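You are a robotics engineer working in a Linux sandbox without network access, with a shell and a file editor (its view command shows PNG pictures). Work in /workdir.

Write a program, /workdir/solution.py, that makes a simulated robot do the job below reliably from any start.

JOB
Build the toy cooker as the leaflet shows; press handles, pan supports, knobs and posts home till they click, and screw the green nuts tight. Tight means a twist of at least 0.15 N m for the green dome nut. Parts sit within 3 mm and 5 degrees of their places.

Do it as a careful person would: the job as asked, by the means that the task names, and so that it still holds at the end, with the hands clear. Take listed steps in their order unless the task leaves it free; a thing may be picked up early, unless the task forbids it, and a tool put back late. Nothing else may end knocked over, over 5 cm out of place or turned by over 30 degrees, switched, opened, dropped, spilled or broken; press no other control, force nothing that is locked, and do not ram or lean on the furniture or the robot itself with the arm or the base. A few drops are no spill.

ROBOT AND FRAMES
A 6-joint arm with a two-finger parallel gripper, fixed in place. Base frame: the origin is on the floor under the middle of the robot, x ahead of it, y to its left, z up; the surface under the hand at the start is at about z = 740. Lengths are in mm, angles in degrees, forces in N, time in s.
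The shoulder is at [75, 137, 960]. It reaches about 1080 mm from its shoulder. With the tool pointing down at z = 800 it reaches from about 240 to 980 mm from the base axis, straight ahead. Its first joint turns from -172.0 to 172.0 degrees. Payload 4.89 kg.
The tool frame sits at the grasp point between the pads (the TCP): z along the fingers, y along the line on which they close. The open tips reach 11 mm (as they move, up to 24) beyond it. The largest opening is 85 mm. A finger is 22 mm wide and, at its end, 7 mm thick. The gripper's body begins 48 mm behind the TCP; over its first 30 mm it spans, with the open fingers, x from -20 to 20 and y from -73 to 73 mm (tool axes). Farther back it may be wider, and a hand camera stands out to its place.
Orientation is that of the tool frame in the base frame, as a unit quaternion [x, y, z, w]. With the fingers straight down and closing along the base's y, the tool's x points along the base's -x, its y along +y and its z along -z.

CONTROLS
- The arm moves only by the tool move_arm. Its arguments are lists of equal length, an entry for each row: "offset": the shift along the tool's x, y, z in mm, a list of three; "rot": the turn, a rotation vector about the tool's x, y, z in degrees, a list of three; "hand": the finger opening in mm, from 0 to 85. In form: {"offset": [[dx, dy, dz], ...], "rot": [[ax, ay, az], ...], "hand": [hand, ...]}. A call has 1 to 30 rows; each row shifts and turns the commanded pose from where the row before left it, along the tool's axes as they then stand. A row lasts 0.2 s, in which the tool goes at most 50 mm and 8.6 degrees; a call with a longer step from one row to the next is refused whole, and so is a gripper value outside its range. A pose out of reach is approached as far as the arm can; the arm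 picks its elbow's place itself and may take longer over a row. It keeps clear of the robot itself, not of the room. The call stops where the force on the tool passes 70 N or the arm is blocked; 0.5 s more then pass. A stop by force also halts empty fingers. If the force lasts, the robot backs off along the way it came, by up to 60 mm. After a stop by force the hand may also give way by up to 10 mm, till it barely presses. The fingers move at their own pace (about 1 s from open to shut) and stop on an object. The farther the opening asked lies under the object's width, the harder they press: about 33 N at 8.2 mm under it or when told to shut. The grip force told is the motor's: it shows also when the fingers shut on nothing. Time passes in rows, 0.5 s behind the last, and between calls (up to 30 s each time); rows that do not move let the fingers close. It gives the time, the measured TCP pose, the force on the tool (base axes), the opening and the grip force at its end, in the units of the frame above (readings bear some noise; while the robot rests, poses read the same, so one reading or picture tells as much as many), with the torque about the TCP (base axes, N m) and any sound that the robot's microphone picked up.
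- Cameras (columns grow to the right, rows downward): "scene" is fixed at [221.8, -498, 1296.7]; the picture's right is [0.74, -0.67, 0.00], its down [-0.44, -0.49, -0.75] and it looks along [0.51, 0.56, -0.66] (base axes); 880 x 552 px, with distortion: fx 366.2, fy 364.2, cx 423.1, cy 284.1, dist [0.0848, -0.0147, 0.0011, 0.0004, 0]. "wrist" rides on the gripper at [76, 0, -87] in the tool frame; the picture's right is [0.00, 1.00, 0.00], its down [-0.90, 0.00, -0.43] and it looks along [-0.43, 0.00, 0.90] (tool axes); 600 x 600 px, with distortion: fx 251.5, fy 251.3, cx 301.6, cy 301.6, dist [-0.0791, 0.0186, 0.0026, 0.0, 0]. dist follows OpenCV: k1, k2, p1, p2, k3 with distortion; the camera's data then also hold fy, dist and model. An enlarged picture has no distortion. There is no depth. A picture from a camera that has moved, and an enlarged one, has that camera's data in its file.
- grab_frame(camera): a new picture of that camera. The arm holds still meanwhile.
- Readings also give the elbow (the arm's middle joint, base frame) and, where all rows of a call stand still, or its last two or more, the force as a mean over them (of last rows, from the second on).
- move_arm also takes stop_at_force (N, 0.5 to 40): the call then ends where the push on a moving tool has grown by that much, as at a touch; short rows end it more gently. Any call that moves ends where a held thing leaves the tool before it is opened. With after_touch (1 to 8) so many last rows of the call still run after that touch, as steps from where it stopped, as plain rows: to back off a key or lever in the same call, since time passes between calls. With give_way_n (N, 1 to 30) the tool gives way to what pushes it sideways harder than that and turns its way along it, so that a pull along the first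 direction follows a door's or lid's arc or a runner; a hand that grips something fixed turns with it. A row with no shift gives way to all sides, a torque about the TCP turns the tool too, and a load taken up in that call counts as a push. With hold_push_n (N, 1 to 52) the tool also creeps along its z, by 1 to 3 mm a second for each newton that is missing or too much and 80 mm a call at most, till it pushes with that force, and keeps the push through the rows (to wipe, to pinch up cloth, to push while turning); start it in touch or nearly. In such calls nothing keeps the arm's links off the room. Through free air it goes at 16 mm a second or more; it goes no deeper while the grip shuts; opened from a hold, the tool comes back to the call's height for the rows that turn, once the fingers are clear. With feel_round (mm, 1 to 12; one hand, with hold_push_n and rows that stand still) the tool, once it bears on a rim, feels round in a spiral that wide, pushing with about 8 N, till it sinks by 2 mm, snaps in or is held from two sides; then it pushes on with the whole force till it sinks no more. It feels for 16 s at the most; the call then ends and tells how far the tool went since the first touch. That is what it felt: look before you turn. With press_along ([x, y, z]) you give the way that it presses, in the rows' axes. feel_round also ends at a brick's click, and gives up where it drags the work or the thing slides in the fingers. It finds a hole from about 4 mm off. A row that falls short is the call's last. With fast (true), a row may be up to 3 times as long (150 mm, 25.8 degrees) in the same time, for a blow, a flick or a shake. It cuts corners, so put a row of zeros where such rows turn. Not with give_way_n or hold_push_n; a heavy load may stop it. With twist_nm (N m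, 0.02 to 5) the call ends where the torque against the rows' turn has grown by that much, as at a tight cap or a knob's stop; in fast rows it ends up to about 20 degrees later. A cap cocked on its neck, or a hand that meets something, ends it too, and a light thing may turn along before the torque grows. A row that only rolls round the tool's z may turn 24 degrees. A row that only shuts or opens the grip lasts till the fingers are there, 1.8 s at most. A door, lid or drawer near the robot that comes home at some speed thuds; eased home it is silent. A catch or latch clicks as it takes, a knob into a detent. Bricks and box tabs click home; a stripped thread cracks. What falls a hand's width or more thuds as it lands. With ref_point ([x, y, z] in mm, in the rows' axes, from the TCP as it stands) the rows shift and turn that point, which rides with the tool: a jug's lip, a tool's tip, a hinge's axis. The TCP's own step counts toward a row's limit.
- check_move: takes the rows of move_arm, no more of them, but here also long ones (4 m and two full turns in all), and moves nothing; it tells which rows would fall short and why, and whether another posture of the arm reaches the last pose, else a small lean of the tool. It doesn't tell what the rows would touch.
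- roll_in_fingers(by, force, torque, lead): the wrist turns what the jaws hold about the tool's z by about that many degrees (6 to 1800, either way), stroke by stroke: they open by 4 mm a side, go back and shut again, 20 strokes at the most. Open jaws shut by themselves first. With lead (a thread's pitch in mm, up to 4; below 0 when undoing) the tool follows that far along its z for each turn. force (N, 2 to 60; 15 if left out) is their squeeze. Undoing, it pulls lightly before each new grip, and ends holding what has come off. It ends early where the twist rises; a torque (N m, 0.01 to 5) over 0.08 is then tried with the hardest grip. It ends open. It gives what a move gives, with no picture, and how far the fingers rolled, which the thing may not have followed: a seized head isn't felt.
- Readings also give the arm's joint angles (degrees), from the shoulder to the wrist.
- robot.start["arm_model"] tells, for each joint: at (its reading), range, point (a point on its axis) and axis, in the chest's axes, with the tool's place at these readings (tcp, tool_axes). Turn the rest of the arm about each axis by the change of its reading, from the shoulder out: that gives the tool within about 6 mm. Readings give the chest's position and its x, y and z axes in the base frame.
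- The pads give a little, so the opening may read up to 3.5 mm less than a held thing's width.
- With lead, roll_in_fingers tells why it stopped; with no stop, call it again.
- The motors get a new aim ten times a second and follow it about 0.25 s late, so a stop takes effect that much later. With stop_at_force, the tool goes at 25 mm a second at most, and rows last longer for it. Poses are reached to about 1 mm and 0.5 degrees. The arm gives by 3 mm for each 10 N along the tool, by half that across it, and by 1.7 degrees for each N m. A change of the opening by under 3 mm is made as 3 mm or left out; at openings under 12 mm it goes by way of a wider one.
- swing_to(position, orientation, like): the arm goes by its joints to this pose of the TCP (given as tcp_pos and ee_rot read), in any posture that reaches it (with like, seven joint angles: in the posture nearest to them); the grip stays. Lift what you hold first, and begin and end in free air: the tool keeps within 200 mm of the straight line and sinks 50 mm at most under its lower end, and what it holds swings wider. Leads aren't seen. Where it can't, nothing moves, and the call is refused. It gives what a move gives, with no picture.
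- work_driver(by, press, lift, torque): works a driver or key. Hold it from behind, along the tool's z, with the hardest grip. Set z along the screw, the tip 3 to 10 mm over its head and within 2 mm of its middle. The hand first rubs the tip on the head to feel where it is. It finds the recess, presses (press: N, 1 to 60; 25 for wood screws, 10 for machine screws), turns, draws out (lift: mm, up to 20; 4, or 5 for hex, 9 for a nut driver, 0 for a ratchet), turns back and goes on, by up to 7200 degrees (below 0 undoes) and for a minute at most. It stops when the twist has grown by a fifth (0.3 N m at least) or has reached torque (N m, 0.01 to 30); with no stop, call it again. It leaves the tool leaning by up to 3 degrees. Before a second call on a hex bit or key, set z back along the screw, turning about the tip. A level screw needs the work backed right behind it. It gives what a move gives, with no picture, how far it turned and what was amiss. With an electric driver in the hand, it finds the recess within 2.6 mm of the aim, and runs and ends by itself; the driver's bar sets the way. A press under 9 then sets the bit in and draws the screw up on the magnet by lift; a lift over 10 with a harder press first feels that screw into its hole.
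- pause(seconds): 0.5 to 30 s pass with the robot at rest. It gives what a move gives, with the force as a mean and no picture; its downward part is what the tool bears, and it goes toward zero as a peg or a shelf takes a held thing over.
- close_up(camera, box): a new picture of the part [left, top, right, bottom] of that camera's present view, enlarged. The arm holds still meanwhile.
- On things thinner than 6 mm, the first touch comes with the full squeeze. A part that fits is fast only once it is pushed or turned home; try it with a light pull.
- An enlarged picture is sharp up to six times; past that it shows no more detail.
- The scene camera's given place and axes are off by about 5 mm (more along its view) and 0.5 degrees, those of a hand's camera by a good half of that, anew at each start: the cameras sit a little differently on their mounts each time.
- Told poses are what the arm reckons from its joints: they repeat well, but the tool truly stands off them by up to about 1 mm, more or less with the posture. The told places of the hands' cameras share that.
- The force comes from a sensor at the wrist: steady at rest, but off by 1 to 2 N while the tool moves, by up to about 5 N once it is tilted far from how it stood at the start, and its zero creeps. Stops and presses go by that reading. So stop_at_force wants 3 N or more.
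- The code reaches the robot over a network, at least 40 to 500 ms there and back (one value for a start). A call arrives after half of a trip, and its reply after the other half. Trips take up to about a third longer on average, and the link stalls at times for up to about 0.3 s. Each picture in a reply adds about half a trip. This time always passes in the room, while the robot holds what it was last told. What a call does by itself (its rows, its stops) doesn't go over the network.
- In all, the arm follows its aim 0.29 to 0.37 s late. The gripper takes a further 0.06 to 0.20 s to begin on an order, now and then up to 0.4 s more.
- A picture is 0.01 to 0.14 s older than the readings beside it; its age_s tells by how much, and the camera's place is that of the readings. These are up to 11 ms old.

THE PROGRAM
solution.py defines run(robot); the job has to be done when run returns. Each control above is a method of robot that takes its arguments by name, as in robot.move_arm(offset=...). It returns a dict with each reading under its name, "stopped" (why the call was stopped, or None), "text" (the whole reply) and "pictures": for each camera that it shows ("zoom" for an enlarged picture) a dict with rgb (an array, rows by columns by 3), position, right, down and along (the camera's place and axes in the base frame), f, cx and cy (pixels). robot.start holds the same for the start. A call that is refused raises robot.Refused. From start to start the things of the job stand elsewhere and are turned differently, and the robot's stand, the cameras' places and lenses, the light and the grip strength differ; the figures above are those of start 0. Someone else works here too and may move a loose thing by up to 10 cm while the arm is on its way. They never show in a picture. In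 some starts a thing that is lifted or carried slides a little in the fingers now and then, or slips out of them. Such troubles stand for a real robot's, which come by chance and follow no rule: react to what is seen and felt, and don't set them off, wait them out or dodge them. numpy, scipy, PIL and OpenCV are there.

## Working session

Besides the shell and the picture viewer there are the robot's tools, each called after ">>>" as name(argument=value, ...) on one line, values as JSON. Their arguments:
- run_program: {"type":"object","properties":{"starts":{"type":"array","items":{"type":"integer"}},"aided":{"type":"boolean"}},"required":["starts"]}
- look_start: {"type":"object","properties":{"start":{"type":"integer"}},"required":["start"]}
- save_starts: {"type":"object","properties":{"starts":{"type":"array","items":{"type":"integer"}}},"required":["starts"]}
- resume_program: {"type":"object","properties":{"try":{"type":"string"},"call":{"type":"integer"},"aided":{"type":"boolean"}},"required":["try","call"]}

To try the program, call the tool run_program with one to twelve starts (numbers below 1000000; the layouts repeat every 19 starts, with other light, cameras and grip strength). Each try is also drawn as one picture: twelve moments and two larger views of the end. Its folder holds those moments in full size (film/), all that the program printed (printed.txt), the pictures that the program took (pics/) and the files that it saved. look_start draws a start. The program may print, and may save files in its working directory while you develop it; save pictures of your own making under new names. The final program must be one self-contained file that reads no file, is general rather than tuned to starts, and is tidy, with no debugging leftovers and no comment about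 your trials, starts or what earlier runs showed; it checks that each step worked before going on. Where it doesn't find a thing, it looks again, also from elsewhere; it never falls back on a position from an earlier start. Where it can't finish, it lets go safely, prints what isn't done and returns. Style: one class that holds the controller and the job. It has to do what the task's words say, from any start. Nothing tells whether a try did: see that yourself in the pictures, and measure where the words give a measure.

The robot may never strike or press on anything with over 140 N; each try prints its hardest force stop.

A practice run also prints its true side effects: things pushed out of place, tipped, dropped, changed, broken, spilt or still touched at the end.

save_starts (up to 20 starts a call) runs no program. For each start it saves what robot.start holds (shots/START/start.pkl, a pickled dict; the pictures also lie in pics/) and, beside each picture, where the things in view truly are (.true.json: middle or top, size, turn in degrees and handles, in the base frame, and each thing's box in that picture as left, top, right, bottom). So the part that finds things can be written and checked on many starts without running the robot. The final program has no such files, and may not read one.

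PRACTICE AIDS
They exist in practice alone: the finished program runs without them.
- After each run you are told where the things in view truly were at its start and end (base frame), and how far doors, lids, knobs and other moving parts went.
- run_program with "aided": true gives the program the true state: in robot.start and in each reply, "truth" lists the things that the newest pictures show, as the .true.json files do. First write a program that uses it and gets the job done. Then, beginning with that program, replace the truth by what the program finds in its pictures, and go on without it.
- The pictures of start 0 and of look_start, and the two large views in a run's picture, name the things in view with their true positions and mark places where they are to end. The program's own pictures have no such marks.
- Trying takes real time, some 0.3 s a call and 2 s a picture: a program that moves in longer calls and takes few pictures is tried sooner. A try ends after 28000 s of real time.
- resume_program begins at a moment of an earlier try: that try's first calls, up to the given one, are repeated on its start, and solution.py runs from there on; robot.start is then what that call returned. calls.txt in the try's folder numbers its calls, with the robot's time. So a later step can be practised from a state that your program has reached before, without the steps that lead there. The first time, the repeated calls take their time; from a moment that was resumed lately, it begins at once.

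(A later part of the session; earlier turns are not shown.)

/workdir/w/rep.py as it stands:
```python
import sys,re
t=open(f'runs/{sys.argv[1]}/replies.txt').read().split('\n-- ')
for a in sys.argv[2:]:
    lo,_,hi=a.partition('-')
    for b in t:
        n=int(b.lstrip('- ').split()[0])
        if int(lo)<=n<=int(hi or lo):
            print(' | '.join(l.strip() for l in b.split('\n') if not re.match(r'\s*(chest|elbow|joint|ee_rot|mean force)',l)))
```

```bash
cd /workdir && cat src/20_shapes* src/40_vision*
```

```text
# ---------------------------------------------------------------------------------------- shapes

def box(x0, x1, y0, y1, z0, z1):
    return np.array(list(itertools.product((x0, x1), (y0, y1), (z0, z1))), float)


def slab(length, width, z0, z1, x=0.0, y=0.0):
    return box(x - length / 2, x + length / 2, y - width / 2, y + width / 2, z0, z1)


def lathe(profile, x=0.0, y=0.0, sides=36):
    a = np.arange(sides) * 2 * np.pi / sides
    return np.concatenate([np.c_[x + r * np.cos(a), y + r * np.sin(a), np.full(sides, z)]
                           for r, z in profile])


def rounded(length, width, radius, z):
    ring = lathe([(radius, z)], sides=32) @ pose(yaw=5.6)[:3, :3]
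    return ring + np.sign(ring) * [length / 2 - radius, width / 2 - radius, 0]


def tube(path, radius):
    ball = lathe([(radius * np.cos(a), radius * np.sin(a)) for a in np.linspace(-1.4, 1.4, 9)],
                 sides=16)
    return [np.r_[ball + a, ball + b] for a, b in zip(path, path[1:])]


def solids(paint, *corner_sets, mark=0):
    """A mark is a flat patch, such as a dot or the mouth of a hole, that faces up (1) or down (-1)."""
    return [SimpleNamespace(corners=c, paint=paint, mark=mark) for c in corner_sets]


def bore(radius, z, mark):
    return solids("hole", lathe([(radius, z)]), mark=mark)


def through(radius, height, x=0.0):
    return (solids("any", lathe([(radius, height)], x), mark=1)
            + solids("any", lathe([(radius, 0)], x), mark=-1))


def spout_shape():
    quarter = np.linspace(0, np.pi / 2, 4)
    path = np.array([(0, 0, 29)]
                    + [(0, -13 * (1 - np.cos(a)), 41 + 13 * np.sin(a)) for a in quarter]
                    + [(0, -26.3 - 8 * np.sin(a), 46 + 8 * np.cos(a)) for a in quarter])
    return (solids("wood", slab(11.8, 11.8, -15, 0))
            + solids("steel", lathe([(10.8, 0), (10.8, 4), (9.3, 6)]),
                     lathe([(9.3, 0), (9.3, 29), (8.3, 30)]),
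                     lathe([(4.9, 37.3), (4.9, 46)], y=-34.3), *tube(path, 5)))


PEGS = solids("wood", *[lathe([(4, 0), (4, 8.6), (2.7, 10)], x, y, 16)
                        for x, y in ((-128, 25), (-42, 25), (33, -62), (108, -62))],
              *[lathe(profile, x, 12, 20) for x in (33, 108)
                for profile in ([(7, 0), (7, 8), (5.5, 9.5)], [(4, 9), (4, 17.2), (2.7, 18.5)])])


def body_shape():
    dots = [lathe([(0.87 + 0.28 * i, 0)], x + 19.8 * np.cos(a), -62 + 19.8 * np.sin(a), sides=12)
            for x in (33, 108) for i, a in enumerate(np.radians(222 - 44 * np.arange(7)))]
    holes = [slab(82.8, 55.9, 0, 0, -85, -35), slab(12.6, 12.6, 0, 0, -85, 25),
             slab(16.6, 12.6, 0, 0, -132, 78), slab(16.6, 12.6, 0, 0, 132, 78)]
    return (solids("white", slab(300, 190, -18, 0), mark=1) + solids("hole", *holes, mark=1)
            + solids("red", *dots, mark=1) + PEGS)


def finger_tip(opening):
    """How far the finger tips reach beyond the TCP."""
    return 11.0 + 0.935 * (np.sqrt(57.15 ** 2 - (opening / 2 - 4.9) ** 2) - 43.04)


def hand_shape(opening):
    """Fingers, links and palm, which the hand camera sees, then the housings behind them."""
    tip, half = finger_tip(opening), opening / 2
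    pad = np.r_[box(-11, 11, half, half + 7, tip, tip),
                box(-11, 11, half, half + 13, tip - 20, tip - 38)]
    links = np.r_[box(-14, 14, half + 4, half + 22, tip - 38, tip - 38),
                  box(-20, 20, half + 2, half + 32, tip - 54, tip - 62),
                  box(-20, 20, 10, 45 + 0.65 * half, -75, -75)]
    return solids("dark", pad, pad * [1, -1, 1], links, links * [1, -1, 1],
                  box(-20, 20, -40, 40, -48, -78), lathe([(40, -78), (40, -200)], sides=12),
                  box(-62, 62, -20, 20, -85, -135),
                  carry(pose(76, 0, -87, pitch=-25.5), box(-18, 18, -20, 20, -32, 0)))


def grip(width, floor, yaw, lean=0.0, at=0.0, ahead=0.0, cost=0.0, skew=0.0, turn=0.0, tilt=0.0):
    """A way to hold a thing that lies on a level face. The tool leans about the line on which the
    fingers close, with the pads' lowest corner at the height floor, at a place along the thing's
    x and so far ahead of it. If the fingers come askew (approach), they swing the thing into line
    (pose) as they close. turn is how far the thing is turned over before it is laid down. A thing
    that is round about its x also lets the tool tilt about that."""
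    side = np.sign(lean)
    T = (pose(z=width / 2, roll=tilt)
         @ pose(ahead + side * 11 * (1 - abs(lean) / 45), 0, floor - width / 2, pitch=180 + lean)
         @ pose(11 * side, 0, -finger_tip(width - 2)))
    span = (width + 22 * abs(np.sin(np.radians(skew)))) / np.cos(np.radians(skew))
    return SimpleNamespace(pose=pose(at, yaw=yaw) @ T, approach=pose(at, yaw=yaw + skew) @ T,
                           width=width, ajar=min(max(span + 14, 24), 85), lean=lean, skew=skew,
                           turn=turn * side, cost=cost)


LEANS = (0, -12, 12, -21, 21, -28, 28, -34, 34, -42, 42)
ANY_YAW = range(0, 360, 15)


def grips(width, floor, yaws=(0, 180), leans=LEANS, at=0.0, ahead=0.0, cost=0.0, skews=(0,), tilts=(0,)):
    return [grip(width, floor, yaw, lean, at, ahead, cost + abs(lean) / 2 + abs(skew) / 3, skew, tilt=tilt)
            for lean, yaw, skew, tilt in itertools.product(leans, yaws, skews, tilts)]


def tipping(width, reach, yaws=(0,), floor=2.0):
    """Grips for turning a thing over by a right angle. The fingers point, up to reach, toward the
    side that is to go down, and lean the other way when it is down."""
    found = []
    for side, lean, cost in ((1, 45, 0), (1, 52, 1), (-1, 45, 1), (-1, 36, 2), (1, 58, 3)):
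        ahead = 22 * np.cos(np.radians(lean)) - reach - 11 * (1 - lean / 45)
        found += [grip(width, floor, yaw + 90 * (side + 1), side * lean, 0, side * ahead, cost, turn=90)
                  for yaw in yaws]
    return found


def toppling(width, floor, yaws, turn):
    """Grips for turning a thing so far past its edge that it sinks onto its other face."""
    return [grip(width, floor, yaw, lean, turn=turn) for lean in (-48, 61) for yaw in yaws]


def cramped(holds):
    """The same grips for tight places: less open, off the thing's middle and higher up."""
    found = []
    for hold, ahead, up in itertools.product(holds, (0, -6, 6), (0, 6)):
        level = np.cross(hold.pose[:3, 1], UP)
        T = shifted(hold.pose, ahead * level + up * UP)
        if not hold.skew:
            found.append(SimpleNamespace(**dict(vars(hold), pose=T, approach=T, ajar=hold.width + 8,
                                                cost=hold.cost / 3 + abs(ahead) / 2 + up / 2)))
    return found


def lying(T, holds=(), tips=(), spares=()):
    """A way in which a thing rests, with the grips for it. If it has to be turned over before it
    can go to its seat, tips are the grips for that. Spares only serve to get it into the open."""
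    return SimpleNamespace(pose=T, holds=holds, tips=tips, spares=spares)


def round_rests(radius, height, flat=True):
    """Upright, on its side and, if it has a flat top, upside down."""
    width = 2 * radius
    rests = [lying(np.eye(4), grips(width, 3, ANY_YAW)),
             lying(pose(z=radius, pitch=-90), grips(width, radius - 8, at=-6, skews=(0, -15, 15)),
                   tipping(width, -2, floor=max(radius - 15, 2)),
                   grips(height, radius - 9, (90, 270), at=-height / 2))]
    if flat:
        rests.append(lying(pose(z=height, roll=180), rests[0].holds,
                           tipping(width, radius - 2, ANY_YAW)))
    return rests


def kind(shape, paint, turn, rests=(lying(np.eye(4)),), entry=0.0, clicks=False, count=1, flip=0.0):
    """turn: the smallest turn that leaves it looking the same (0 if round); entry: how far over
    its seat it first meets it; flip: its height, if it is the same upside down."""
    corners = np.concatenate([s.corners for s in shape])
    twins = [pose(yaw=yaw) for yaw in range(0, 360, turn or 2)]
    twins += [T @ pose(z=flip, roll=180) for T in twins if flip]
    return SimpleNamespace(shape=shape, paint=paint, turn=turn, rests=rests, entry=entry,
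                           clicks=clicks, count=count, twins=np.array(twins), corners=corners,
                           middle=(corners.min(0) + corners.max(0)) / 2, span=np.ptp(corners, axis=0).max(),
                           radius=np.linalg.norm(corners, axis=1).max() + 10)


HANDLE = lathe([(11.9, 0), (11.9, 15), (11.1, 17.2), (9, 18)])
DOME = [(12.9, 0)] + [(12.9 * np.cos(a), 12 + 13.5 * np.sin(a)) for a in np.linspace(0, 1.5, 7)]
SPOUT_GRIPS = (tipping(18.6, -5) + grips(18.6, 2, at=-16, cost=8, skews=(0, -15, 15))
               + grips(20, 2, at=-6, cost=9, skews=(-28, 28, -42, 42))
               + grips(20, 5.5, at=-10, cost=11, skews=(-12, 12, -24, 24, -36, 36), tilts=(-12, 12)))
SUPPORT_GRIPS = (grips(30, 3, range(45, 360, 90), (0,)) + grips(57.6, 2.5, range(0, 360, 90), cost=6)
                 + grips(21.4, 7, range(45, 360, 90), (-34, 34, -40, 40), cost=12))
ARM_GRIPS = [g for yaw in range(0, 360, 90) for ahead in (-27, 27)
             for g in grips(5.6, 3, (yaw,), ahead=ahead, cost=10)]
RAIL_GRIPS = (grips(34, 2, ahead=-20)
              + [g for x in (-115, -70, 70, 115) for g in grips(34, 2, at=x, cost=abs(x) / 10)])
KINDS = {
    "body": kind(body_shape(), "white", 360, [lying(pose(z=60))]),
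    "leaflet": kind(solids("white", carry(pose(pitch=-64), box(0, 297, -210, 210, 0, 0)), mark=1),
                    "white", 360),
    "block": kind(solids("wood", slab(270, 90, 0, 20))
                  + solids("hole", slab(13.8, 13.8, 20, 20, 90, -25), mark=1), "wood", 360),
    "rail": kind(solids("blue", slab(300, 34, 0, 10)) + through(3.6, 10, -132) + through(3.6, 10, 132),
                 "blue", 180, [lying(np.eye(4), RAIL_GRIPS)], entry=18, flip=10),
    "ring": kind(solids("red", lathe([(28, 0), (28, 9.2), (27.2, 10)])) + through(7.6, 10),
                 "red", 0, round_rests(28, 10, False), entry=18.5, count=2, flip=10),
    "sink": kind(solids("steel", np.r_[rounded(84.6, 57.8, 8.5, 32), rounded(84.6, 57.8, 8.5, 30),
                                       rounded(74.5, 52, 8, 0)]) + bore(7.2, 5, 1), "steel", 180,
                 [lying(np.eye(4), grips(57.8, 22, skews=(0, -15, 15))),
                  lying(pose(z=32, roll=180), grips(57.8, 2), toppling(57.8, 2, (0, 180), 119))], entry=18),
    "support": kind(solids("dark", lathe([(10.7, 0), (10.7, 11.5)]), slab(57.6, 5.6, 1, 12.8),
                           slab(5.6, 57.6, 1, 12.8)) + bore(4.3, 0, -1), "dark", 90,
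                    [lying(np.eye(4), SUPPORT_GRIPS, spares=ARM_GRIPS),
                     lying(pose(z=13.4, roll=180), SUPPORT_GRIPS,
                           toppling(57.6, 2, range(0, 360, 90), 112), ARM_GRIPS)],
                    entry=8.5, clicks=True, count=2),
    "spout": kind(spout_shape(), "steel", 360,
                  [lying(pose(z=10.8, pitch=-4.2, roll=6 * side) @ pose(roll=90 * (side - 1))
                         @ pose(pitch=-90), SPOUT_GRIPS) for side in (1, -1)], entry=15),
    "knob": kind(solids("yellow", lathe([(15, 0), (15, 15.5), (12.7, 18)])) + bore(4.3, 0, -1),
                 "yellow", 0, round_rests(14.8, 18), entry=10, clicks=True, count=2),
    "red handle": kind(solids("red", HANDLE) + bore(4.3, 0, -1), "red", 0, round_rests(12, 18),
                       entry=10, clicks=True),
    "blue handle": kind(solids("blue", HANDLE) + bore(4.3, 0, -1), "blue", 0, round_rests(12, 18),
                        entry=10, clicks=True),
    "nut": kind(solids("green", lathe(DOME)) + bore(3.3, 0, -1), "green", 0, round_rests(13, 25.5, False),
                entry=8, count=2),
    "post": kind(solids("wood", slab(22, 6.6, 0, 90, y=-6.6), slab(22, 6.6, 0, 90, y=6.6),
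                        slab(12, 8, 0, 90), slab(16, 12, -15, 0))
                 + solids("stud", lathe([(3, 90), (3, 108), (2, 109)])), "wood", 180,
                 [lying(np.eye(4), grips(20, 56))]
                 + [lying(pose(z=21 - width / 2, pitch=-90) @ pose(yaw=yaw),
                          tipping(width, -40) + grips(width, 3, at=-45, cost=8, skews=(0, -15, 15)))
                    for width, yaw in ((20, 0), (22, 90))], entry=15, clicks=True, count=2),
    "panel": kind(solids("wood", slab(250, 5, 0, 88)), "wood", 180,
                  [lying(np.eye(4), grips(5, 60, ahead=-20)), lying(pose(0, 44, 2.5, roll=90))],
                  entry=90, flip=88),
}

# The leaflet's steps: each part and its seat, from the middle of the body's top (x to the
# cooker's right, y to its back).
STEPS = (("sink", pose(-85, -35, -18)), ("spout", pose(-85, 25)),
         ("red handle", pose(-128, 25)), ("blue handle", pose(-42, 25)),
         ("ring", pose(33, 12)), ("ring", pose(108, 12)),
         ("support", pose(33, 12, 10)), ("support", pose(108, 12, 10)),
         ("knob", pose(33, -62)), ("knob", pose(108, -62)),
         ("post", pose(-132, 78)), ("post", pose(132, 78)),
         ("panel", pose(0, 78)), ("rail", pose(0, 78, 90)),
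         ("nut", pose(-132, 78, 100)), ("nut", pose(132, 78, 100)))
FIXTURES = ("body", "leaflet", "block")
LOOSE = ("rail", "ring", "sink", "support", "spout", "knob", "red handle", "blue handle", "nut")
RACKED = (("post", pose(-90, -25, 20, yaw=90)), ("post", pose(0, -25, 20, yaw=90)),
          ("panel", pose(0, 25, 4)))
NUDGES = ((0, 0), (-1.2, 0), (1.2, 0), (0, -1.1), (0, 1.1), (-2.3, 0), (2.3, 0))

# What a thing fills beyond the shape by which it is seen.
BULK = {
    "body": solids("white", slab(300, 190, -60, 0)) + PEGS,
    "leaflet": solids("white", np.r_[KINDS["leaflet"].corners, box(150, 150, -210, 210, 0, 0)]),
    "sink": solids("steel", slab(74, 52, 0, 5), *[slab(5, 58, 0, 32, x=x) for x in (-39.5, 39.5)],
                   *[slab(84, 4, 0, 32, y=y) for y in (-27, 27)]),
}


def bulk(name):
    return BULK.get(name) or [s for s in KINDS[name].shape if not s.mark]


# Colours are taken against the table's, as log red/green, log blue/green and log brightness.
# For each paint: which pixels bear it, and the changes of colour on entering it at an edge.
PAINTS = {
    "table": (lambda r, b, v: (abs(r) < 0.09) & (b < 0.09) & (b > -0.16), [(0, 0, 0)]),
    "white": (lambda r, b, v: (r + b > 0.17) & (abs(r - b) < 0.2) & (v > -0.15), [(0.8, 0.8, 1.2)]),
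    "steel": (lambda r, b, v: (r + b > 0.14) & (abs(r - b) < 0.25) & (v > -0.6),
              [(3, 3, 0), (-1, 2, 0)]),
    "stud": (lambda r, b, v: (r + b > 0.14) & (abs(r - b) < 0.25), [(3, 3, 0), (-1, 2, 0)]),
    "dark": (lambda r, b, v: (r + b > 0.12) & (abs(r - b) < 0.3) & (v < -0.3),
             [(0.7, 0.7, -1.2), (-1.2, 0, -0.2)]),
    "hole": (lambda r, b, v: v < -1.5, [(0, 0, -2.5)]),
    "any": (lambda r, b, v: np.isfinite(v), [(0, 0, -1)]),
    "wood": (lambda r, b, v: (r > 0.16) & (r < 0.55) & (b < -0.05) & (b > -0.6), [(2, -1.5, 0)]),
    "red": (lambda r, b, v: r > 0.6, [(1.2, 0, 0)]),
    "blue": (lambda r, b, v: (b > 0.3) & (r < -0.15), [(-0.9, 1.1, 0)]),
    "yellow": (lambda r, b, v: (b < -0.6) & (r > 0.08), [(0.4, -0.9, 0)]),
< truncated lines 272-307 >
....lens
        local = carry(inverse(self.tool() @ self.mount @ self.mount_error), points)
        local[:, 2] = np.maximum(local[:, 2], 20)
        ray = np.clip(local[:, :2] / local[:, 2:], -1.4, 1.4)
        r2 = (ray ** 2).sum(1, keepdims=True)
        uv = ray * (1 + lens["dist"][0] * r2 + lens["dist"][1] * r2 ** 2) * lens["f"]
        uv += lens["cx"], lens["cy"]
        pad, size = margin * lens["f"] / local[:, 2:], lens["rgb"].shape[0]
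        low, high = np.clip((uv - pad).min(0), 0, size), np.clip((uv + pad).max(0), 0, size)
        side = int(np.clip((high - low).max(), size / 6, size))
        if side > 0.85 * size:
            return self.wide_view()
        left, top = np.clip((low + high - side) / 2, 0, size - side).astype(int).tolist()
        reply = self.robot.close_up(camera="wrist", box=[left, top, left + side, top + side])
        return self.view_of(reply["pictures"]["zoom"])

    def camera(self, view):
        return view.told @ self.mount_error

    def tool_in(self, view):
        return view.told @ inverse(self.mount)

    def project(self, view, points):
        local = carry(inverse(self.camera(view)), points)
        return (local @ view.K.T)[..., :2] / np.maximum(local[..., 2:], 5)

    def silhouette(self, view, T, shape, shrink=1):
        """The pixels that a shape fills, in a picture made smaller by a factor."""
        mask = np.zeros(np.array(view.rgb.shape[:2]) // shrink, np.uint8)
        to_camera = inverse(self.camera(view)) @ T
        for solid in shape:
            local = carry(to_camera, solid.corners)
            local = local[local[:, 2] > 5]
            if len(local) > 2:
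                uv = (local @ view.K.T)[:, :2] / local[:, 2:] / shrink
                cv2.fillConvexPoly(mask, cv2.convexHull(np.round(uv * 4).astype(np.int32)), 1, shift=2)
        return mask

    def cover(self, view, bodies=(), load=True):
        """The pixels that the hand, its load and these (pose, shape) pairs may fill."""
        tool = self.tool_in(view)
        bodies = [(tool, hand_shape(view.opening)[:6]), *bodies]
        if load and view.load:
            bodies.append((tool @ view.load.pose, KINDS[view.load.name].shape))
        mask = np.max([self.silhouette(view, T, shape) for T, shape in bodies], axis=0)
        grow = 2 * int(view.K[0, 0] / 250 + 1) + 1
        return cv2.dilate(mask, np.ones((grow, grow), np.uint8)) > 0

    def maskers(self, paint, z, ignore=()):
        """The known solids that may hide something at the level z, or be taken for its paint."""
        alike = ("white", "steel") if paint in ("white", "steel") else (paint,)
        return [(t.pose, [s for s in bulk(t.name) if s.paint in alike or t.name == "panel"
                          or carry(t.pose, s.corners)[:, 2].max() > z]) for t in self.others(*ignore)]

    def hidden(self, eye, points, ignore=()):
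        """Which of the points the known things hide from an eye."""
        ray = eye - points
        starts = points + 2.5 * ray / np.linalg.norm(ray, axis=1, keepdims=True)
        hidden = np.zeros(len(points), bool)
        for thing in self.others(*ignore):
            heights = carry(inverse(thing.pose), np.r_[[eye], starts]) @ self.FACES.T
            faces = self.faces(thing.name) + 1
            faces = faces[~(heights.min(0) > faces).any(1)]
            rise = (heights[0] - heights[1:])[:, None] + 1e-9
            t = (faces - heights[1:, None]) / rise
            enter = np.where(rise < 0, t, 0).max(2, initial=0)
            hidden |= (enter < np.where(rise > 0, t, 1).min(2, initial=1)).any(1)
        return hidden

    @staticmethod
    def painted(view, paint):
        return PAINTS[paint][0](*np.moveaxis(view.tint, 2, 0))

    # -------------------------------------------------------------- finding things, to a few mm

    def plan_view(self, views, paint, z, corner, size, step, hidden=()):
        """A map of the level z from above: the share of the pictures that show a paint there."""
        x, y = np.meshgrid(*[corner[i] + step * np.arange(int(size[i] / step)) for i in (0, 1)])
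        grid = np.dstack([x, y, np.full(x.shape, z)])
        total, weights = np.zeros(x.shape), np.full(x.shape, 1e-6)
        for view in views:
            uv = self.project(view, grid).astype(np.float32)
            layers = np.dstack([self.painted(view, paint), ~self.cover(view, hidden)]).astype(np.float32)
            seen = cv2.remap(layers, uv, None, cv2.INTER_LINEAR)
            ray = grid - self.camera(view)[:3, 3]
            weight = seen[..., 1] * (ray[..., 2] ** 2 / (ray ** 2).sum(2)) ** 5
            total += weight * seen[..., 0]
            weights += weight
        return (total / weights).astype(np.float32)

    @staticmethod
    def template(name, T, step):
        """What a thing looks like on the map: plus where it is, minus round it."""
        shape = [s for s in KINDS[name].shape if not s.mark or s.mark * T[2, 2] > 0.5]
        if name == "leaflet":
            shape = solids("white", box(0, 40, -210, 210, 0, 0))
        band = 20 if name in ("body", "leaflet", "block") else 9
        flat = [carry(T, s.corners)[:, :2] / step for s in shape]
        half = (np.abs(np.concatenate(flat)).max(0) + band / step + 1).astype(int)
        layers = np.zeros((3, 2 * half[1] + 1, 2 * half[0] + 1), np.uint8)
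        for solid, corners in zip(shape, flat):
            layer = 0 if solid.paint == KINDS[name].paint else 1 if solid.paint in ("hole", "any") else 2
            hull = cv2.convexHull(np.round((corners + half) * 8).astype(np.int32))
            cv2.fillConvexPoly(layers[layer], hull, 1, shift=3)
        own, holes, other = layers > 0
        outside = ndimage.distance_transform_edt(~(own | other)) * step
        minus = holes | ((outside > band / 3) & (outside <= band))
        plus = own & ~holes
        if name == "leaflet":
            ahead = np.moveaxis(np.indices(own.shape)[::-1], 0, 2) - half
            minus &= ahead @ T[:2, 0] * step < 20
        return (plus / plus.sum() - minus / minus.sum()).astype(np.float32)

    def spot(self, views, name, rests, most, level=0.0, region=None, ignore=()):
        """The likeliest places of a kind of thing that lies in one of these ways, so high over the
        table: (score, pose) pairs."""
        what = KINDS[name]
        corner, size = region or self.table_region()
        step = 4.0 if what.span > 200 else 2.0
        top = carry(rests[0].pose, what.corners)[:, 2].max()
        z = self.table_z + level + {"body": 60, "leaflet": 0, "sink": 26}.get(name, 0.65 * top)
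        chart = self.plan_view(views, what.paint, z, corner, size, step,
                               self.maskers(what.paint, self.table_z + level + 4, ignore))
        rows, columns = np.indices(chart.shape)
        spots = np.dstack([corner[0] + columns * step, corner[1] + rows * step, 0 * rows])
        chart *= self.on_table(spots, -40 if name in ("body", "leaflet") else 8)
        options = []
        for rest in rests:
            turn = what.turn if abs(rest.pose[2, 2]) > 0.9 else 360
            yaws = np.arange(0, turn or 1, 3 if what.span > 200 else 7.5)
            if name == "leaflet":
                yaws = yaw_of(self.table.pose) + np.arange(-30, 31, 2)
            options += [pose(yaw=yaw) @ rest.pose for yaw in yaws]
        best, choice = np.full(chart.shape, -1, np.float32), np.zeros(chart.shape, int)
        for i, T in enumerate(options):
            score = cv2.filter2D(chart, -1, self.template(name, T, step), borderType=cv2.BORDER_CONSTANT)
            choice[score > best] = i
            best = np.maximum(best, score)
        best = cv2.GaussianBlur(best, (0, 0), 1.0)
        found = []
        while len(found) < most and best.max() > 0.15:
            row, column = np.unravel_index(best.argmax(), best.shape)
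            place = pose(*spots[row, column, :2], self.table_z + level)
            found.append((float(best[row, column]), place @ options[choice[row, column]]))
            cv2.circle(best, (int(column), int(row)), int(max(0.6 * what.span, 25) / step), -1, -1)
        return found

    # ------------------------------------------------- fitting outlines, to a fraction of a mm

    def outline(self, view, shape, T, cover, ignore):
        """Points on the visible outline of a shape: where they are on it, their pixels, the
        outward normals there and the numbers of their paints."""
        eye, to_camera = self.camera(view)[:3, 3], inverse(self.camera(view)) @ T
        height = carry(inverse(T), eye)[2]
        shape = [s for s in shape if s.mark * (height - s.corners[:, 2].mean()) >= 0]
        pixels = [self.project(view, carry(T, s.corners)).astype(np.float32) for s in shape]
        hulls = [cv2.convexHull(p, returnPoints=False)[:, 0] for p in pixels]
        sides = []
        for p, hull in zip(pixels, hulls):
            edge = p[np.roll(hull, -1)] - p[hull]
            length = np.linalg.norm(edge, axis=1) + 1e-6
            sides.append((p[hull], length, edge[:, ::-1] * [1, -1] / length[:, None]))
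        found = [np.zeros((0, 8))]
        for k, (solid, hull, (_, length, normals)) in enumerate(zip(shape, hulls, sides)):
            run = np.r_[0, np.cumsum(length)]
            at = np.linspace(0, run[-1], int(np.clip(run[-1] / 4, 8, 500)), endpoint=False) + 0.3
            i = np.clip(np.searchsorted(run, at) - 1, 0, len(hull) - 1)
            t = np.clip((at - run[i]) / length[i], 0, 1)[:, None]
            a, b = solid.corners[hull[i]], solid.corners[np.roll(hull, -1)[i]]
            depth = [np.maximum(carry(to_camera, c)[:, 2:], 5) for c in (a, b)]
            points = a + (b - a) * t * depth[0] / (t * depth[0] + (1 - t) * depth[1])
            uv = self.project(view, carry(T, points))
            keep = np.all((uv > 5) & (uv < np.array(cover.shape[::-1]) - 6), axis=1)
            keep[keep] = ~cover[uv[keep, 1].astype(int), uv[keep, 0].astype(int)]
            for m, (start, _, out) in enumerate(sides):
                if m != k and not solid.mark and not shape[m].mark:
                    beyond = (uv @ out.T - (start * out).sum(1)).max(1)
                    keep &= beyond > (0.5 if m < k else -0.5)
            paint = np.full(len(uv), list(PAINTS).index(solid.paint))
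            found.append(np.c_[points, uv, normals[i], paint][keep])
        found = np.concatenate(found)
        found = found[~self.hidden(eye, carry(T, found[:, :3]), ignore)]
        return found[:, :3], found[:, 3:5], found[:, 5:7], found[:, 7].astype(int)

    @staticmethod
    def edges(view, uv, normals, paints, reach):
        """How far along each normal the nearest fitting edge lies, and whether there is one.
        Where a thing is seen against its own colour, any sharp edge fits."""
        s, row = np.arange(-reach - 3, reach + 3.01, 0.5), np.arange(len(uv))
        xy = (uv[:, None] + normals[:, None] * s[None, :, None]).astype(np.float32)
        rgb, tint = (cv2.remap(image, xy, None, cv2.INTER_LINEAR, borderMode=cv2.BORDER_REPLICATE)
                     for image in (view.rgb, view.tint))
        slope = np.linalg.norm(ndimage.gaussian_filter1d(rgb, 1.5, axis=1, order=1), axis=2)
        colour = np.einsum("psc,pkc->psk", tint, CHANGES[paints])
        drop = -9 * ndimage.gaussian_filter1d(colour, 3, axis=1, order=1).min(2)
        alike = np.array([bears(*tint[:, -1].T) for bears, _ in PAINTS.values()])[paints, row]
        drop = np.where(alike[:, None] & (slope > 1.2), np.maximum(drop, 0.3), drop)
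        strength = slope * np.clip(drop, 0, 0.6)
        peaks = (strength >= np.roll(strength, 1, 1)) & (strength >= np.roll(strength, -1, 1))
        k = np.argmax(strength * peaks * np.exp(-(s / reach) ** 2) * (abs(s) <= reach), axis=1)
        k = np.clip(k, 1, len(s) - 2)
        a, b, c = strength[row, k - 1], strength[row, k], strength[row, k + 1]
        offset = s[k] + np.clip(0.25 * (a - c) / np.minimum(a - 2 * b + c, -1e-6), -0.5, 0.5)
        return offset, (abs(s[k]) <= reach) & (drop[row, k] > 0.15) & (slope[row, k] > 0.7)

    def fit(self, views, name, T, spread, reaches, ignore=(), axes=None):
        """Moves a thing till its outline lies on the pictures' edges. spread tells how far it may
        be off along and about the axes (0: not at all), reaches how far to look for edges. Gives
        the pose, the share of the outline that was found (in the level direction where it is
        least), found less missed points as worth, and both together as merit."""
        frame = shifted(np.eye(4), carry(T, KINDS[name].middle)) if axes is None else axes
        free = np.flatnonzero(spread)
        stiffness = np.r_[np.asarray(spread, float)[free], 0.15] ** -2
        local, v = inverse(frame) @ T, np.zeros(6)
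        covers = [self.cover(view, load=axes is None) for view in views]
        for reach in np.repeat(reaches, 2):
            T = frame @ twist(v) @ local
            nudged = [frame @ twist(v + 0.01 * np.eye(6)[i]) @ local for i in free]
            rows = [np.zeros((0, len(free) + 4))]
            for view, cover in zip(views, covers):
                points, uv, normals, paints = self.outline(view, KINDS[name].shape, T, cover, ignore)
                if len(points):
                    scale = view.K[0, 0] / np.median(carry(inverse(self.camera(view)) @ T, points)[:, 2])
                    pixels = np.clip(reach * scale, 2, 80)
                    offset, good = self.edges(view, uv, normals, paints, pixels)
                    slopes = [((self.project(view, carry(S, points)) - uv) * normals).sum(1) / 0.01
                              for S in nudged]
                    rows.append(np.column_stack([good, offset, np.full(len(uv), pixels), *slopes,
                                                 np.full(len(uv), scale)]))
            data = np.concatenate(rows)
            good, offset, pixels, J = data[:, 0] > 0, data[:, 1], data[:, 2], data[:, 3:]
            if good.sum() < 12:
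                return SimpleNamespace(pose=T, share=0.0, worth=-len(good), merit=-len(good), points=len(good))
            change = np.zeros(len(stiffness))
            for _ in range(6):
                weight = 0.05 * good / (1 + ((offset - J @ change) / np.maximum(pixels / 4, 0.7)) ** 2) ** 2
                change = np.linalg.solve((J.T * weight) @ J + np.diag(stiffness),
                                         (J.T * weight) @ offset - np.r_[v[free], 0] * stiffness)
            v[free] += change[:-1]
        found = good & (abs(offset - J @ change) < 0.7 * pixels)
        sway = J[:, :2] / J[:, -1:]
        shares = np.linalg.eigvals(np.linalg.solve(sway.T @ sway + 0.3 * np.eye(2), sway[found].T @ sway[found]))
        share, worth = float(shares.real.min()), int(2 * found.sum() - len(found))
        return SimpleNamespace(pose=frame @ twist(v) @ local, share=share, worth=worth,
                               merit=worth + share * len(found), points=len(found))
```

```bash
cd /workdir && ls runs | tail -14; grep -n "===== 11" -A48 runs/020_start62/log.txt | cut -c1-220
```

```text
019_start55
019_start56
020_start57
020_start61
020_start62
020_start63
020_start65
020_start66
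020_start68
020_start69
020_start70
020_start71
020_start73
020_start75
150:[297 682] ===== 11 post
151-[300 690] look post [-0.12 -0.96  0.    0.    0.    0.51] share 0.91 221 235
152-[304 699] grip post lean 0 skew 0 off [ 0.74 -0.    0.18] width 20.0 force 24.6 [-0.3, 0.1, -0.8]
153-[308 708] load post [0.1 0.2 0.4 0.1 0.1 0. ] 0.25 18 152
154-[308 708] load post [-0.2  0.2  9.8  0.2  3.3 -0.1] 0.47 47 155
155-[309 708] body [-0.12 -0.23 -0.15  0.    0.    0.03] share 0.96
156-[312 714] above off [-0.48 -0.26 18.59 -0.22  0.12 -0.01] F [-1.0, -0.3, -1.7] M [-0.06, 0.03, 0.02] w 20.0 clicks 7 
157-[313 716] down off [-0.8  -0.1  11.6  -0.18  0.34 -0.01] F [-0.6, 0.0, -1.1] M [-0.05, -0.09, 0.0] w 20.0 clicks 7 stopped in row 5: the force on
158-[314 718] pushed off [-1.65 -0.14 10.2  -0.18  0.34 -0.01] F [1.0, 1.9, 7.0] M [-0.02, 0.02, 0.0] w 20.0 clicks 8 
159-[315 722] felt off [-1.49 -0.04  9.99  0.09 -0.17  0.21] F [-0.2, -0.9, -0.5] M [0.07, -0.05, -0.01] w 20.0 clicks 8 stopped in row 4: it sank and 
160-[316 723] SETBACK the post did not go into its seat
161-[318 725] load post [ 0.1  0.3 -0.  -0.3  0.3  0.1] 0.03 -54 174
162-[318 725] load post [-2.2  0.8  8.5 -0.5 -2.3  0.2] 0.39 29 165
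163-[319 725] body [-0.03  0.12 -0.03  0.    0.    0.01] share 0.04
164-[322 730] SETBACK the post slipped out of the fingers
165-[336 757] locate body [0.56, 0.18] [([667.2, -24.0], 17.3, 0.12, -1334), ([672.1, -0.2], 27.4, 0.71, 1149), ([672.1, -0.2], -152.7, 0.42, -702)]
166-[336 757] locate leaflet [0.87, 0.35] [([892.6, 99.2], -7.4, 0.64, 267), ([892.7, 99.2], -7.4, 0.63, 265)]
167-[336 757] locate block [0.63, 0.23] [([653.0, -257.1], 4.3, 0.98, 530), ([653.0, -256.7], -175.7, 0.61, 15), ([652.8, -257.1], 4.3, 0.97, 528)]
168-[336 757] shows rail 0.94 20488
169-[336 757] shows nut 0.91 1430
170-[336 757] shows nut 0.91 668
171-[336 757] seek post [(0.66, [752.0, 130.0, 800.0]), (0.5, [770.0, 95.0, 872.0]), (0.47, [834.0, 52.0, 740.0]), (0.38, [808.0, 74.0, 811.0]), (0.22, [782.0, 638.0, 740.0]), (0.21, [782.0, 106.0, 751.0]), (0.2, [754.0,
172-[346 779] examine post [(0.57, 132, 1.0), (0.91, 436, 1.0), (0.38, -32, 1.0), (0.34, -87, 1.0), (0.29, -140, 1.0), (0.33, -101, 1.0), (0.34, -138, 1.0), (0.03, -632, 0.03), (0.02, -634, 0.06), (0.02, -640, 0.04), (0.
173-[346 779] found post [754.22 130.05 799.77] rest 0 tilt 0.2 z 59.0 share 0.78 body True
174-[351 792] top press 20 -2.0682727505587764 [-5.3, -0.2, 20.6] 0
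175-[352 794] top press 35 -2.168272750558799 [-8.8, 0.1, 36.4] 0
176-[353 796] top press 50 -2.268272750558822 [-12.0, 0.1, 49.9] 0
177-[355 799] ===== 12 panel
178-[358 806] look panel [ 1.26  0.69  0.    0.    0.   -0.06] share 0.96 223 227
179-[362 815] grip panel lean 0 skew 0 off [-0.68 -0.   -0.27] width 4.8 force 25.2 [-1.0, 0.3, 2.5]
180-[366 824] load panel [-0.   0.3 -0.  -0.   0.   0. ] 0.98 150 152
181-[366 824] load panel [-0.1  0.2 -0.2 -0.   0.1  0.1] 0.98 148 150
182-[367 824] body [ 0.8   0.02 -0.08  0.    0.    0.03] share 0.81
183-[371 835] gauged off [ -0.25 -23.71  -0.04  -0.08   0.15   0.1 ] F [-0.6, 0.1, 3.3] M [0.02, 0.09, 0.01] w 4.8 clicks 8 
184-[373 838] load panel [-0. -0. -0. -0. -0.  0.] 0.98 148 150
185-[381 850] above off [ 0.12 -0.47 93.04  0.44 -0.11 -0.38] F [-0.2, -0.4, -2.0] M [0.04, -0.02, 0.02] w 4.8 clicks 8 
186-[382 853] down off [-0.23  0.38 83.84  0.44 -0.11 -0.38] F [0.2, -0.1, -1.4] M [0.01, 0.0, 0.03] w 4.8 clicks 8 
187-[383 853] load panel [-0.  -0.2 -0.  -0.   0.   0. ] 0.86 110 150
188-[384 859] further off [ 0.26  0.02 -0.06  0.44 -0.11 -0.38] F [0.8, 0.3, 0.9] M [-0.05, 0.06, 0.02] w 4.8 clicks 8 
189-[385 861] pressed off [ 0.38 -0.11 -0.12  0.42 -0.22 -0.38] F [-0.9, 0.6, 8.7] M [-0.07, 0.26, 0.03] w 4.8 clicks 8 
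190-[396 883] sits panel [0.21 0.99 0.36] share 0.70 113 615
191-[396 883] ===== 13 rail
192-[399 894] look rail [1.23 0.59 0.   0.   0.   0.04] share 0.93 266 274
193-[403 903] grip rail lean 0 skew 0 off [-0.36 -0.   -0.34] width 34.0 force 25.4 [0.0, 0.7, -1.0]
194-[407 910] load rail [ 0.4  0.1  0.5  0.  -0.   0.1] 0.51 188 210
195-[407 910] load rail [0.5 0.1 1.  0.  0.2 0.1] 0.56 191 211
196-[408 910] body [-0.04  0.05 -0.05  0.    0.   -0.01] share 0.90
197-[412 919] gauged off [ 0.5  -6.58 17.72 -0.03 -0.14 -0.09] F [-1.3, 0.1, 5.2] M [0.03, 0.07, 0.02] w 34.0 clicks 8 
198-[414 920] load rail [-0.1 -0.   0.   0.  -0.  -0. ] 0.65 199 209
```

```bash
cd /workdir && python3 w/rep.py 020_start73 166-178 | cut -c1-420; grep -n "\[1[67][0-9] " runs/020_start73/log.txt | cut -c1-220
```

```text
166 move_arm {'offset': [0.3, 0.0, -0.5], 'rot': 3, 'hand': 46.0} | time: 362.0 | tcp_pos: [782.0, 34.1, 841.7] | wrist_force: [-0.4, 0.6, 0.7] | wrist_torque: [-0.09, -0.07, 0.0] | grip_width: 54.8 | gripper_force: 27.1
167 move_arm {'offset': [0.3, 0.0, -0.4], 'rot': 3, 'hand': 46.0} | time: 363.4 | tcp_pos: [782.1, 34.0, 842.6] | wrist_force: [-0.6, 0.5, 0.6] | wrist_torque: [-0.08, -0.09, 0.02] | grip_width: 54.8 | gripper_force: 26.6
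168 move_arm {'offset': [0.3, 0.1, 0.1], 'rot': 3, 'hand': 46.0} | time: 364.8 | tcp_pos: [781.1, 34.6, 842.7] | wrist_force: [-0.3, 0.5, 0.3] | wrist_torque: [-0.07, -0.06, 0.01] | grip_width: 54.8 | gripper_force: 26.6
169 move_arm {'offset': [-0.3, -0.3, 0.2], 'rot': 3, 'hand': 46.0} | time: 366.2 | tcp_pos: [780.8, 33.4, 842.5] | wrist_force: [-0.5, 0.7, 0.2] | wrist_torque: [-0.09, -0.07, 0.0] | grip_width: 54.8 | gripper_force: 26.4
170 move_arm {'offset': [-0.4, 0.5, 0.0], 'rot': 3, 'hand': 46.0} | time: 367.6 | tcp_pos: [782.1, 34.1, 842.5] | wrist_force: [-0.7, 0.6, 0.1] | wrist_torque: [-0.09, -0.12, 0.01] | grip_width: 54.8 | gripper_force: 26.3
171 move_arm {'offset': [0.3, 0.0, 0.0], 'rot': 3, 'hand': 46.0} | time: 369.0 | tcp_pos: [781.4, 34.2, 842.5] | wrist_force: [-0.7, 0.6, 0.1] | wrist_torque: [-0.08, -0.1, 0.01] | grip_width: 54.8 | gripper_force: 26.3
172 move_arm {'offset': [0.1, 0.1, 25.5], 'rot': 11, 'hand': 46.0, 'stop_at_force': 4} | time: 372.4 | tcp_pos: [781.0, 33.9, 820.4] | wrist_force: [3.3, 3.3, 0.1] | wrist_torque: [0.1, -0.25, -0.03] | grip_width: 54.8 | gripper_force: 26.6 | stops so far: 1, the hardest at 70 N | stopped in row 11: the force on the tool passed its limit at 70 N (the readings are from after the stop); the commanded pose is now the me
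173 move_arm {'offset': [0.0, 0.0, 0.0], 'rot': 6, 'hand': 46.0, 'hold_push_n': 8, 'press_along': [0.0001, 0.002, 1.0]} | time: 373.7 | tcp_pos: [781.2, 34.8, 820.4] | wrist_force: [0.0, 0.5, 0.9] | wrist_torque: [-0.07, -0.02, -0.01] | grip_width: 54.8 | gripper_force: 26.5 | stops so far: 2, the hardest at 70 N | stopped in row 4: the force on the tool passed its limit at 70 N (the readings are from after the stop)
174 move_arm {'offset': [0.0, 0.0, 0.0], 'rot': 5, 'hand': 46.0, 'hold_push_n': 2, 'press_along': [-0.0, -0.0, 1.0]} | time: 375.5 | tcp_pos: [780.9, 34.8, 820.3] | wrist_force: [-0.5, 0.6, 0.6] | wrist_torque: [-0.07, -0.07, 0.0] | grip_width: 54.8 | gripper_force: 26.8 | stops so far: 2, the hardest at 70 N
175 move_arm {'offset': [0.0, 0.0, 0.0], 'rot': 4, 'hand': 70.0} | time: 377.5 | tcp_pos: [781.2, 35.2, 819.5] | wrist_force: [-0.4, 0.3, 0.5] | wrist_torque: [-0.05, -0.07, -0.01] | grip_width: 70.5 | gripper_force: 0.0 | stops so far: 2, the hardest at 70 N
176 move_arm {'offset': [-0.0, -0.0, -55.0], 'rot': 7, 'hand': 70.0} | time: 379.7 | tcp_pos: [781.1, 35.2, 874.6] | wrist_force: [-0.3, 0.9, -0.1] | wrist_torque: [-0.11, -0.05, -0.02] | grip_width: 70.5 | gripper_force: 0.1 | stops so far: 2, the hardest at 70 N
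177 close_up {'camera': 'wrist', 'box': [246, 247, 357, 358]} | 5.36 times; it has an f, cx and cy of its own
178 move_arm {'offset': [-16.1, 264.7, -72.2], 'rot': 9, 'hand': 70.0} | time: 382.8 | tcp_pos: [715.9, 292.5, 948.0] | wrist_force: [-0.4, 0.7, 0.3] | wrist_torque: [-0.08, -0.06, 0.0] | grip_width: 70.5 | gripper_force: 0.1 | stops so far: 2, the hardest at 70 N
76:[163 357] load ring [-0.7 -0.  -2.7  0.   0.1  0. ] 0.96 292 302
77:[163 357] load ring [-0.5 -0.  -2.9  0.   0.3  0.1] 0.97 294 300
78:[164 357] body [-0.02  0.13  0.09  0.    0.   -0.01] share 0.99
79:[171 369] above off [-0.16  0.   22.55  0.05  0.06  0.28] F [-0.7, 0.6, 0.1] M [-0.08, -0.1, 0.01] w 54.8 clicks 2 
80:[172 372] down off [-0.32 -0.56  0.45 -0.21  0.04  0.16] F [3.3, 3.3, 0.1] M [0.1, -0.25, -0.03] w 54.8 clicks 2 stopped in row 11: the force o
81:[173 374] pressed off [-0.67  0.34  0.45 -0.11  0.1   0.28] F [0.0, 0.5, 0.9] M [-0.07, -0.02, -0.01] w 54.8 clicks 2 stopped in row 4: the force on
82:[177 380] sits ring [0.87 0.54 0.43] share 0.97 399 409
83:[177 380] ===== 5 ring
```

```bash
cd /workdir && sed -n '/===== 1 spout/,/===== 2 /p' runs/020_start66/log.txt | cut -c1-200
```

```text
[49 121] ===== 1 spout
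[52 133] look spout [ 1.31  0.83 -0.   -0.   -0.   -1.25] share 0.65 136 252
[56 143] grip spout lean 45 skew 0.0 off [ 0.79 -0.    0.24] width 18.8 force 25.1 [0.4, 0.5, 0.7]
[61 159] load spout [-0.  -0.  -1.  -0.4 -0.6  0.2] 0.44 78 172
[61 159] load spout [ -1.9  -0.2   0.5   0.1 -11.5   0.7] 0.76 111 171
[62 159] body [ 0.19 -0.32 -0.08  0.    0.   -0.06] share 0.95
[64 164] above off [ 0.09  0.23 18.55 -0.28  0.26  0.24] F [2.3, -0.4, -0.6] M [0.01, 0.34, -0.23] w 18.8 clicks 0 
[65 166] down off [-0.06 -0.02 13.23 -0.35  0.34  0.22] F [1.8, 0.0, 0.1] M [0.03, 0.29, -0.17] w 18.8 clicks 0 stopped in row 4: the force on
[66 168] pushed off [-0.04  0.16 13.23  0.15 -0.04  0.22] F [0.2, -0.8, 8.6] M [-0.13, 0.43, -0.23] w 18.8 clicks 0 
[67 185] felt off [-1.15 -1.49 10.03  0.15 -0.04 -0.29] F [3.7, -0.6, 5.8] M [0.06, 0.3, -0.23] w 18.8 clicks 0 
[68 187] SETBACK the spout did not go into its seat
[70 189] load spout [-0.  -0.3 -0.9 -0.3 -0.8  0.2] 0.24 -47 177
[70 189] load spout [ 6.3 -0.2 -6.8  0.1 -0.  -1.6] 0.54 88 150
[71 189] body [-0.23 -0.27  0.08  0.    0.    0.08] share 0.98
[74 197] above off [-0.04 -0.52 18.81 -0.23  0.03 -0.26] F [2.1, 0.2, -0.3] M [0.01, 0.3, -0.2] w 18.8 clicks 0 
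[75 199] down off [-0.48 -0.36 16.4  -0.3   0.11 -0.29] F [2.5, -0.4, -0.7] M [0.04, 0.37, -0.25] w 18.8 clicks 0 stopped in row 4: the force on
[76 201] pushed off [-0.8   0.13 14.03 -0.29 -0.07 -0.37] F [-1.0, 0.9, 9.0] M [0.07, 0.37, -0.31] w 18.8 clicks 0 
[77 206] felt off [-3.17 -0.14  6.08  0.43 -1.47 -0.18] F [1.5, 0.6, -0.1] M [-0.08, 0.21, -0.13] w 18.8 clicks 0 stopped in row 4: it sank and 
[78 208] SETBACK the spout did not go into its seat
[82 225] load spout [-0.1  0.2  0.6 -0.3 -0.7  0.1] 0.59 65 133
[82 225] load spout [ 1.9  0.3  5.5 -0.6 11.3 -0.2] 0.78 113 143
[84 230] laid -0.43674746731221603 stopped in row 10: the force on the tool changed by as much as was asked; the commanded pose now lies on the row's line, as far along as the tool got [0.8, 0.1, 1.9]
[100 266] locate body [0.69, 0.28] [([764.3, 49.1], -90.2, 0.46, 29), ([764.3, 49.1], -90.2, 0.45, 18), ([764.0, 49.0], 89.6, 0.35, -446)]
[100 266] locate leaflet [0.87, 0.36] [([1001.1, 59.0], -1.9, 0.76, 168), ([1001.8, 58.8], -1.8, 0.74, 152)]
[100 266] locate block [0.61, 0.22] [([777.9, -177.4], 5.2, 0.56, 299), ([774.9, -177.6], -174.7, 0.71, -65), ([774.9, -177.6], 5.2, 0.79, 342)]
[100 266] shows rail 0.94 30909
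[100 266] shows ring 0.86 2349
[100 266] shows ring 0.89 4086
[100 266] shows support 0.46 958
[100 266] shows support 0.57 1811
[100 266] shows knob 0.8 835
[100 266] shows knob 0.83 1745
[100 266] shows red handle 0.76 846
[100 266] shows blue handle 0.86 925
[100 266] shows nut 0.85 2325
[100 266] shows nut 0.81 1570
[100 266] shows spout 0.77 4408
[103 283] look spout [-0.62 -0.63 -0.   -0.    0.   -1.23] share 0.64 130 248
[107 293] grip spout lean 45 skew 0.0 off [-0.08  0.    0.23] width 18.8 force 27.4 [1.2, 0.5, 1.0]
[112 308] load spout [-0.  -0.5 -0.5 -1.  -0.3  0.8] 0.52 32 188
[112 308] load spout [-3.7 -0.1  0.   0.8 -0.5  1.2] 0.75 113 179
[113 308] body [-0.2  -0.06 -0.17  0.    0.   -0.2 ] share 0.95
[118 319] above off [-0.33  0.16 19.05 -0.01 -0.05 -0.04] F [2.3, -0.2, -0.3] M [0.01, 0.29, -0.25] w 18.8 clicks 0 
[119 321] down off [-0.23  0.36 15.15 -0.01 -0.05 -0.04] F [2.2, 0.6, 0.0] M [-0.05, 0.29, -0.26] w 18.8 clicks 0 stopped in row 4: the force on
[120 323] pushed off [-0.21  0.47 15.17 -0.04 -0.08  0.03] F [0.4, -1.1, 8.5] M [-0.18, 0.42, -0.28] w 18.8 clicks 0 
[121 331] felt off [ 2.66 -0.7  -1.56  1.64  1.19  0.16] F [2.6, 0.9, 1.5] M [-0.06, 0.31, -0.25] w 18.8 clicks 0 stopped in row 4: it sank and 
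[122 333] pressed off [ 2.55 -0.52 -1.59  1.67  1.01  0.08] F [0.7, 0.1, 7.3] M [-0.14, 0.42, -0.28] w 18.8 clicks 0 
[126 340] sits spout [0.5  1.13 0.8 ] share 0.67 195 313
[126 340] ===== 2 red handle
```

```bash
cd /workdir && cat w/pick.py | head -40; python3 w/pick.py 330 4 020_start66:61,70,82,112
```

```text
# python3 w/pick.py size cols run:call ... : overlays of recorded fits
__name__='x'; exec(open('w/rec.py').read())
b=make(0); ims=[]; size=int(sys.argv[1])
for a in sys.argv[3:]:
    run,call=a.split(':')
    for r in records(run):
        if str(r['call']) in call.split(','):
          for v in restore(b,run,r):
            im=overlay(b,v,r['name'],r['after'],size,ignore=own(b,r),load=r['tag']!='load')
            cv2.putText(im,f"{run[4:]} {r['call']} {r['tag']}",(4,16),0,.5,(0,255,255),1); ims.append(im)
sheet(ims,int(sys.argv[2]))
```

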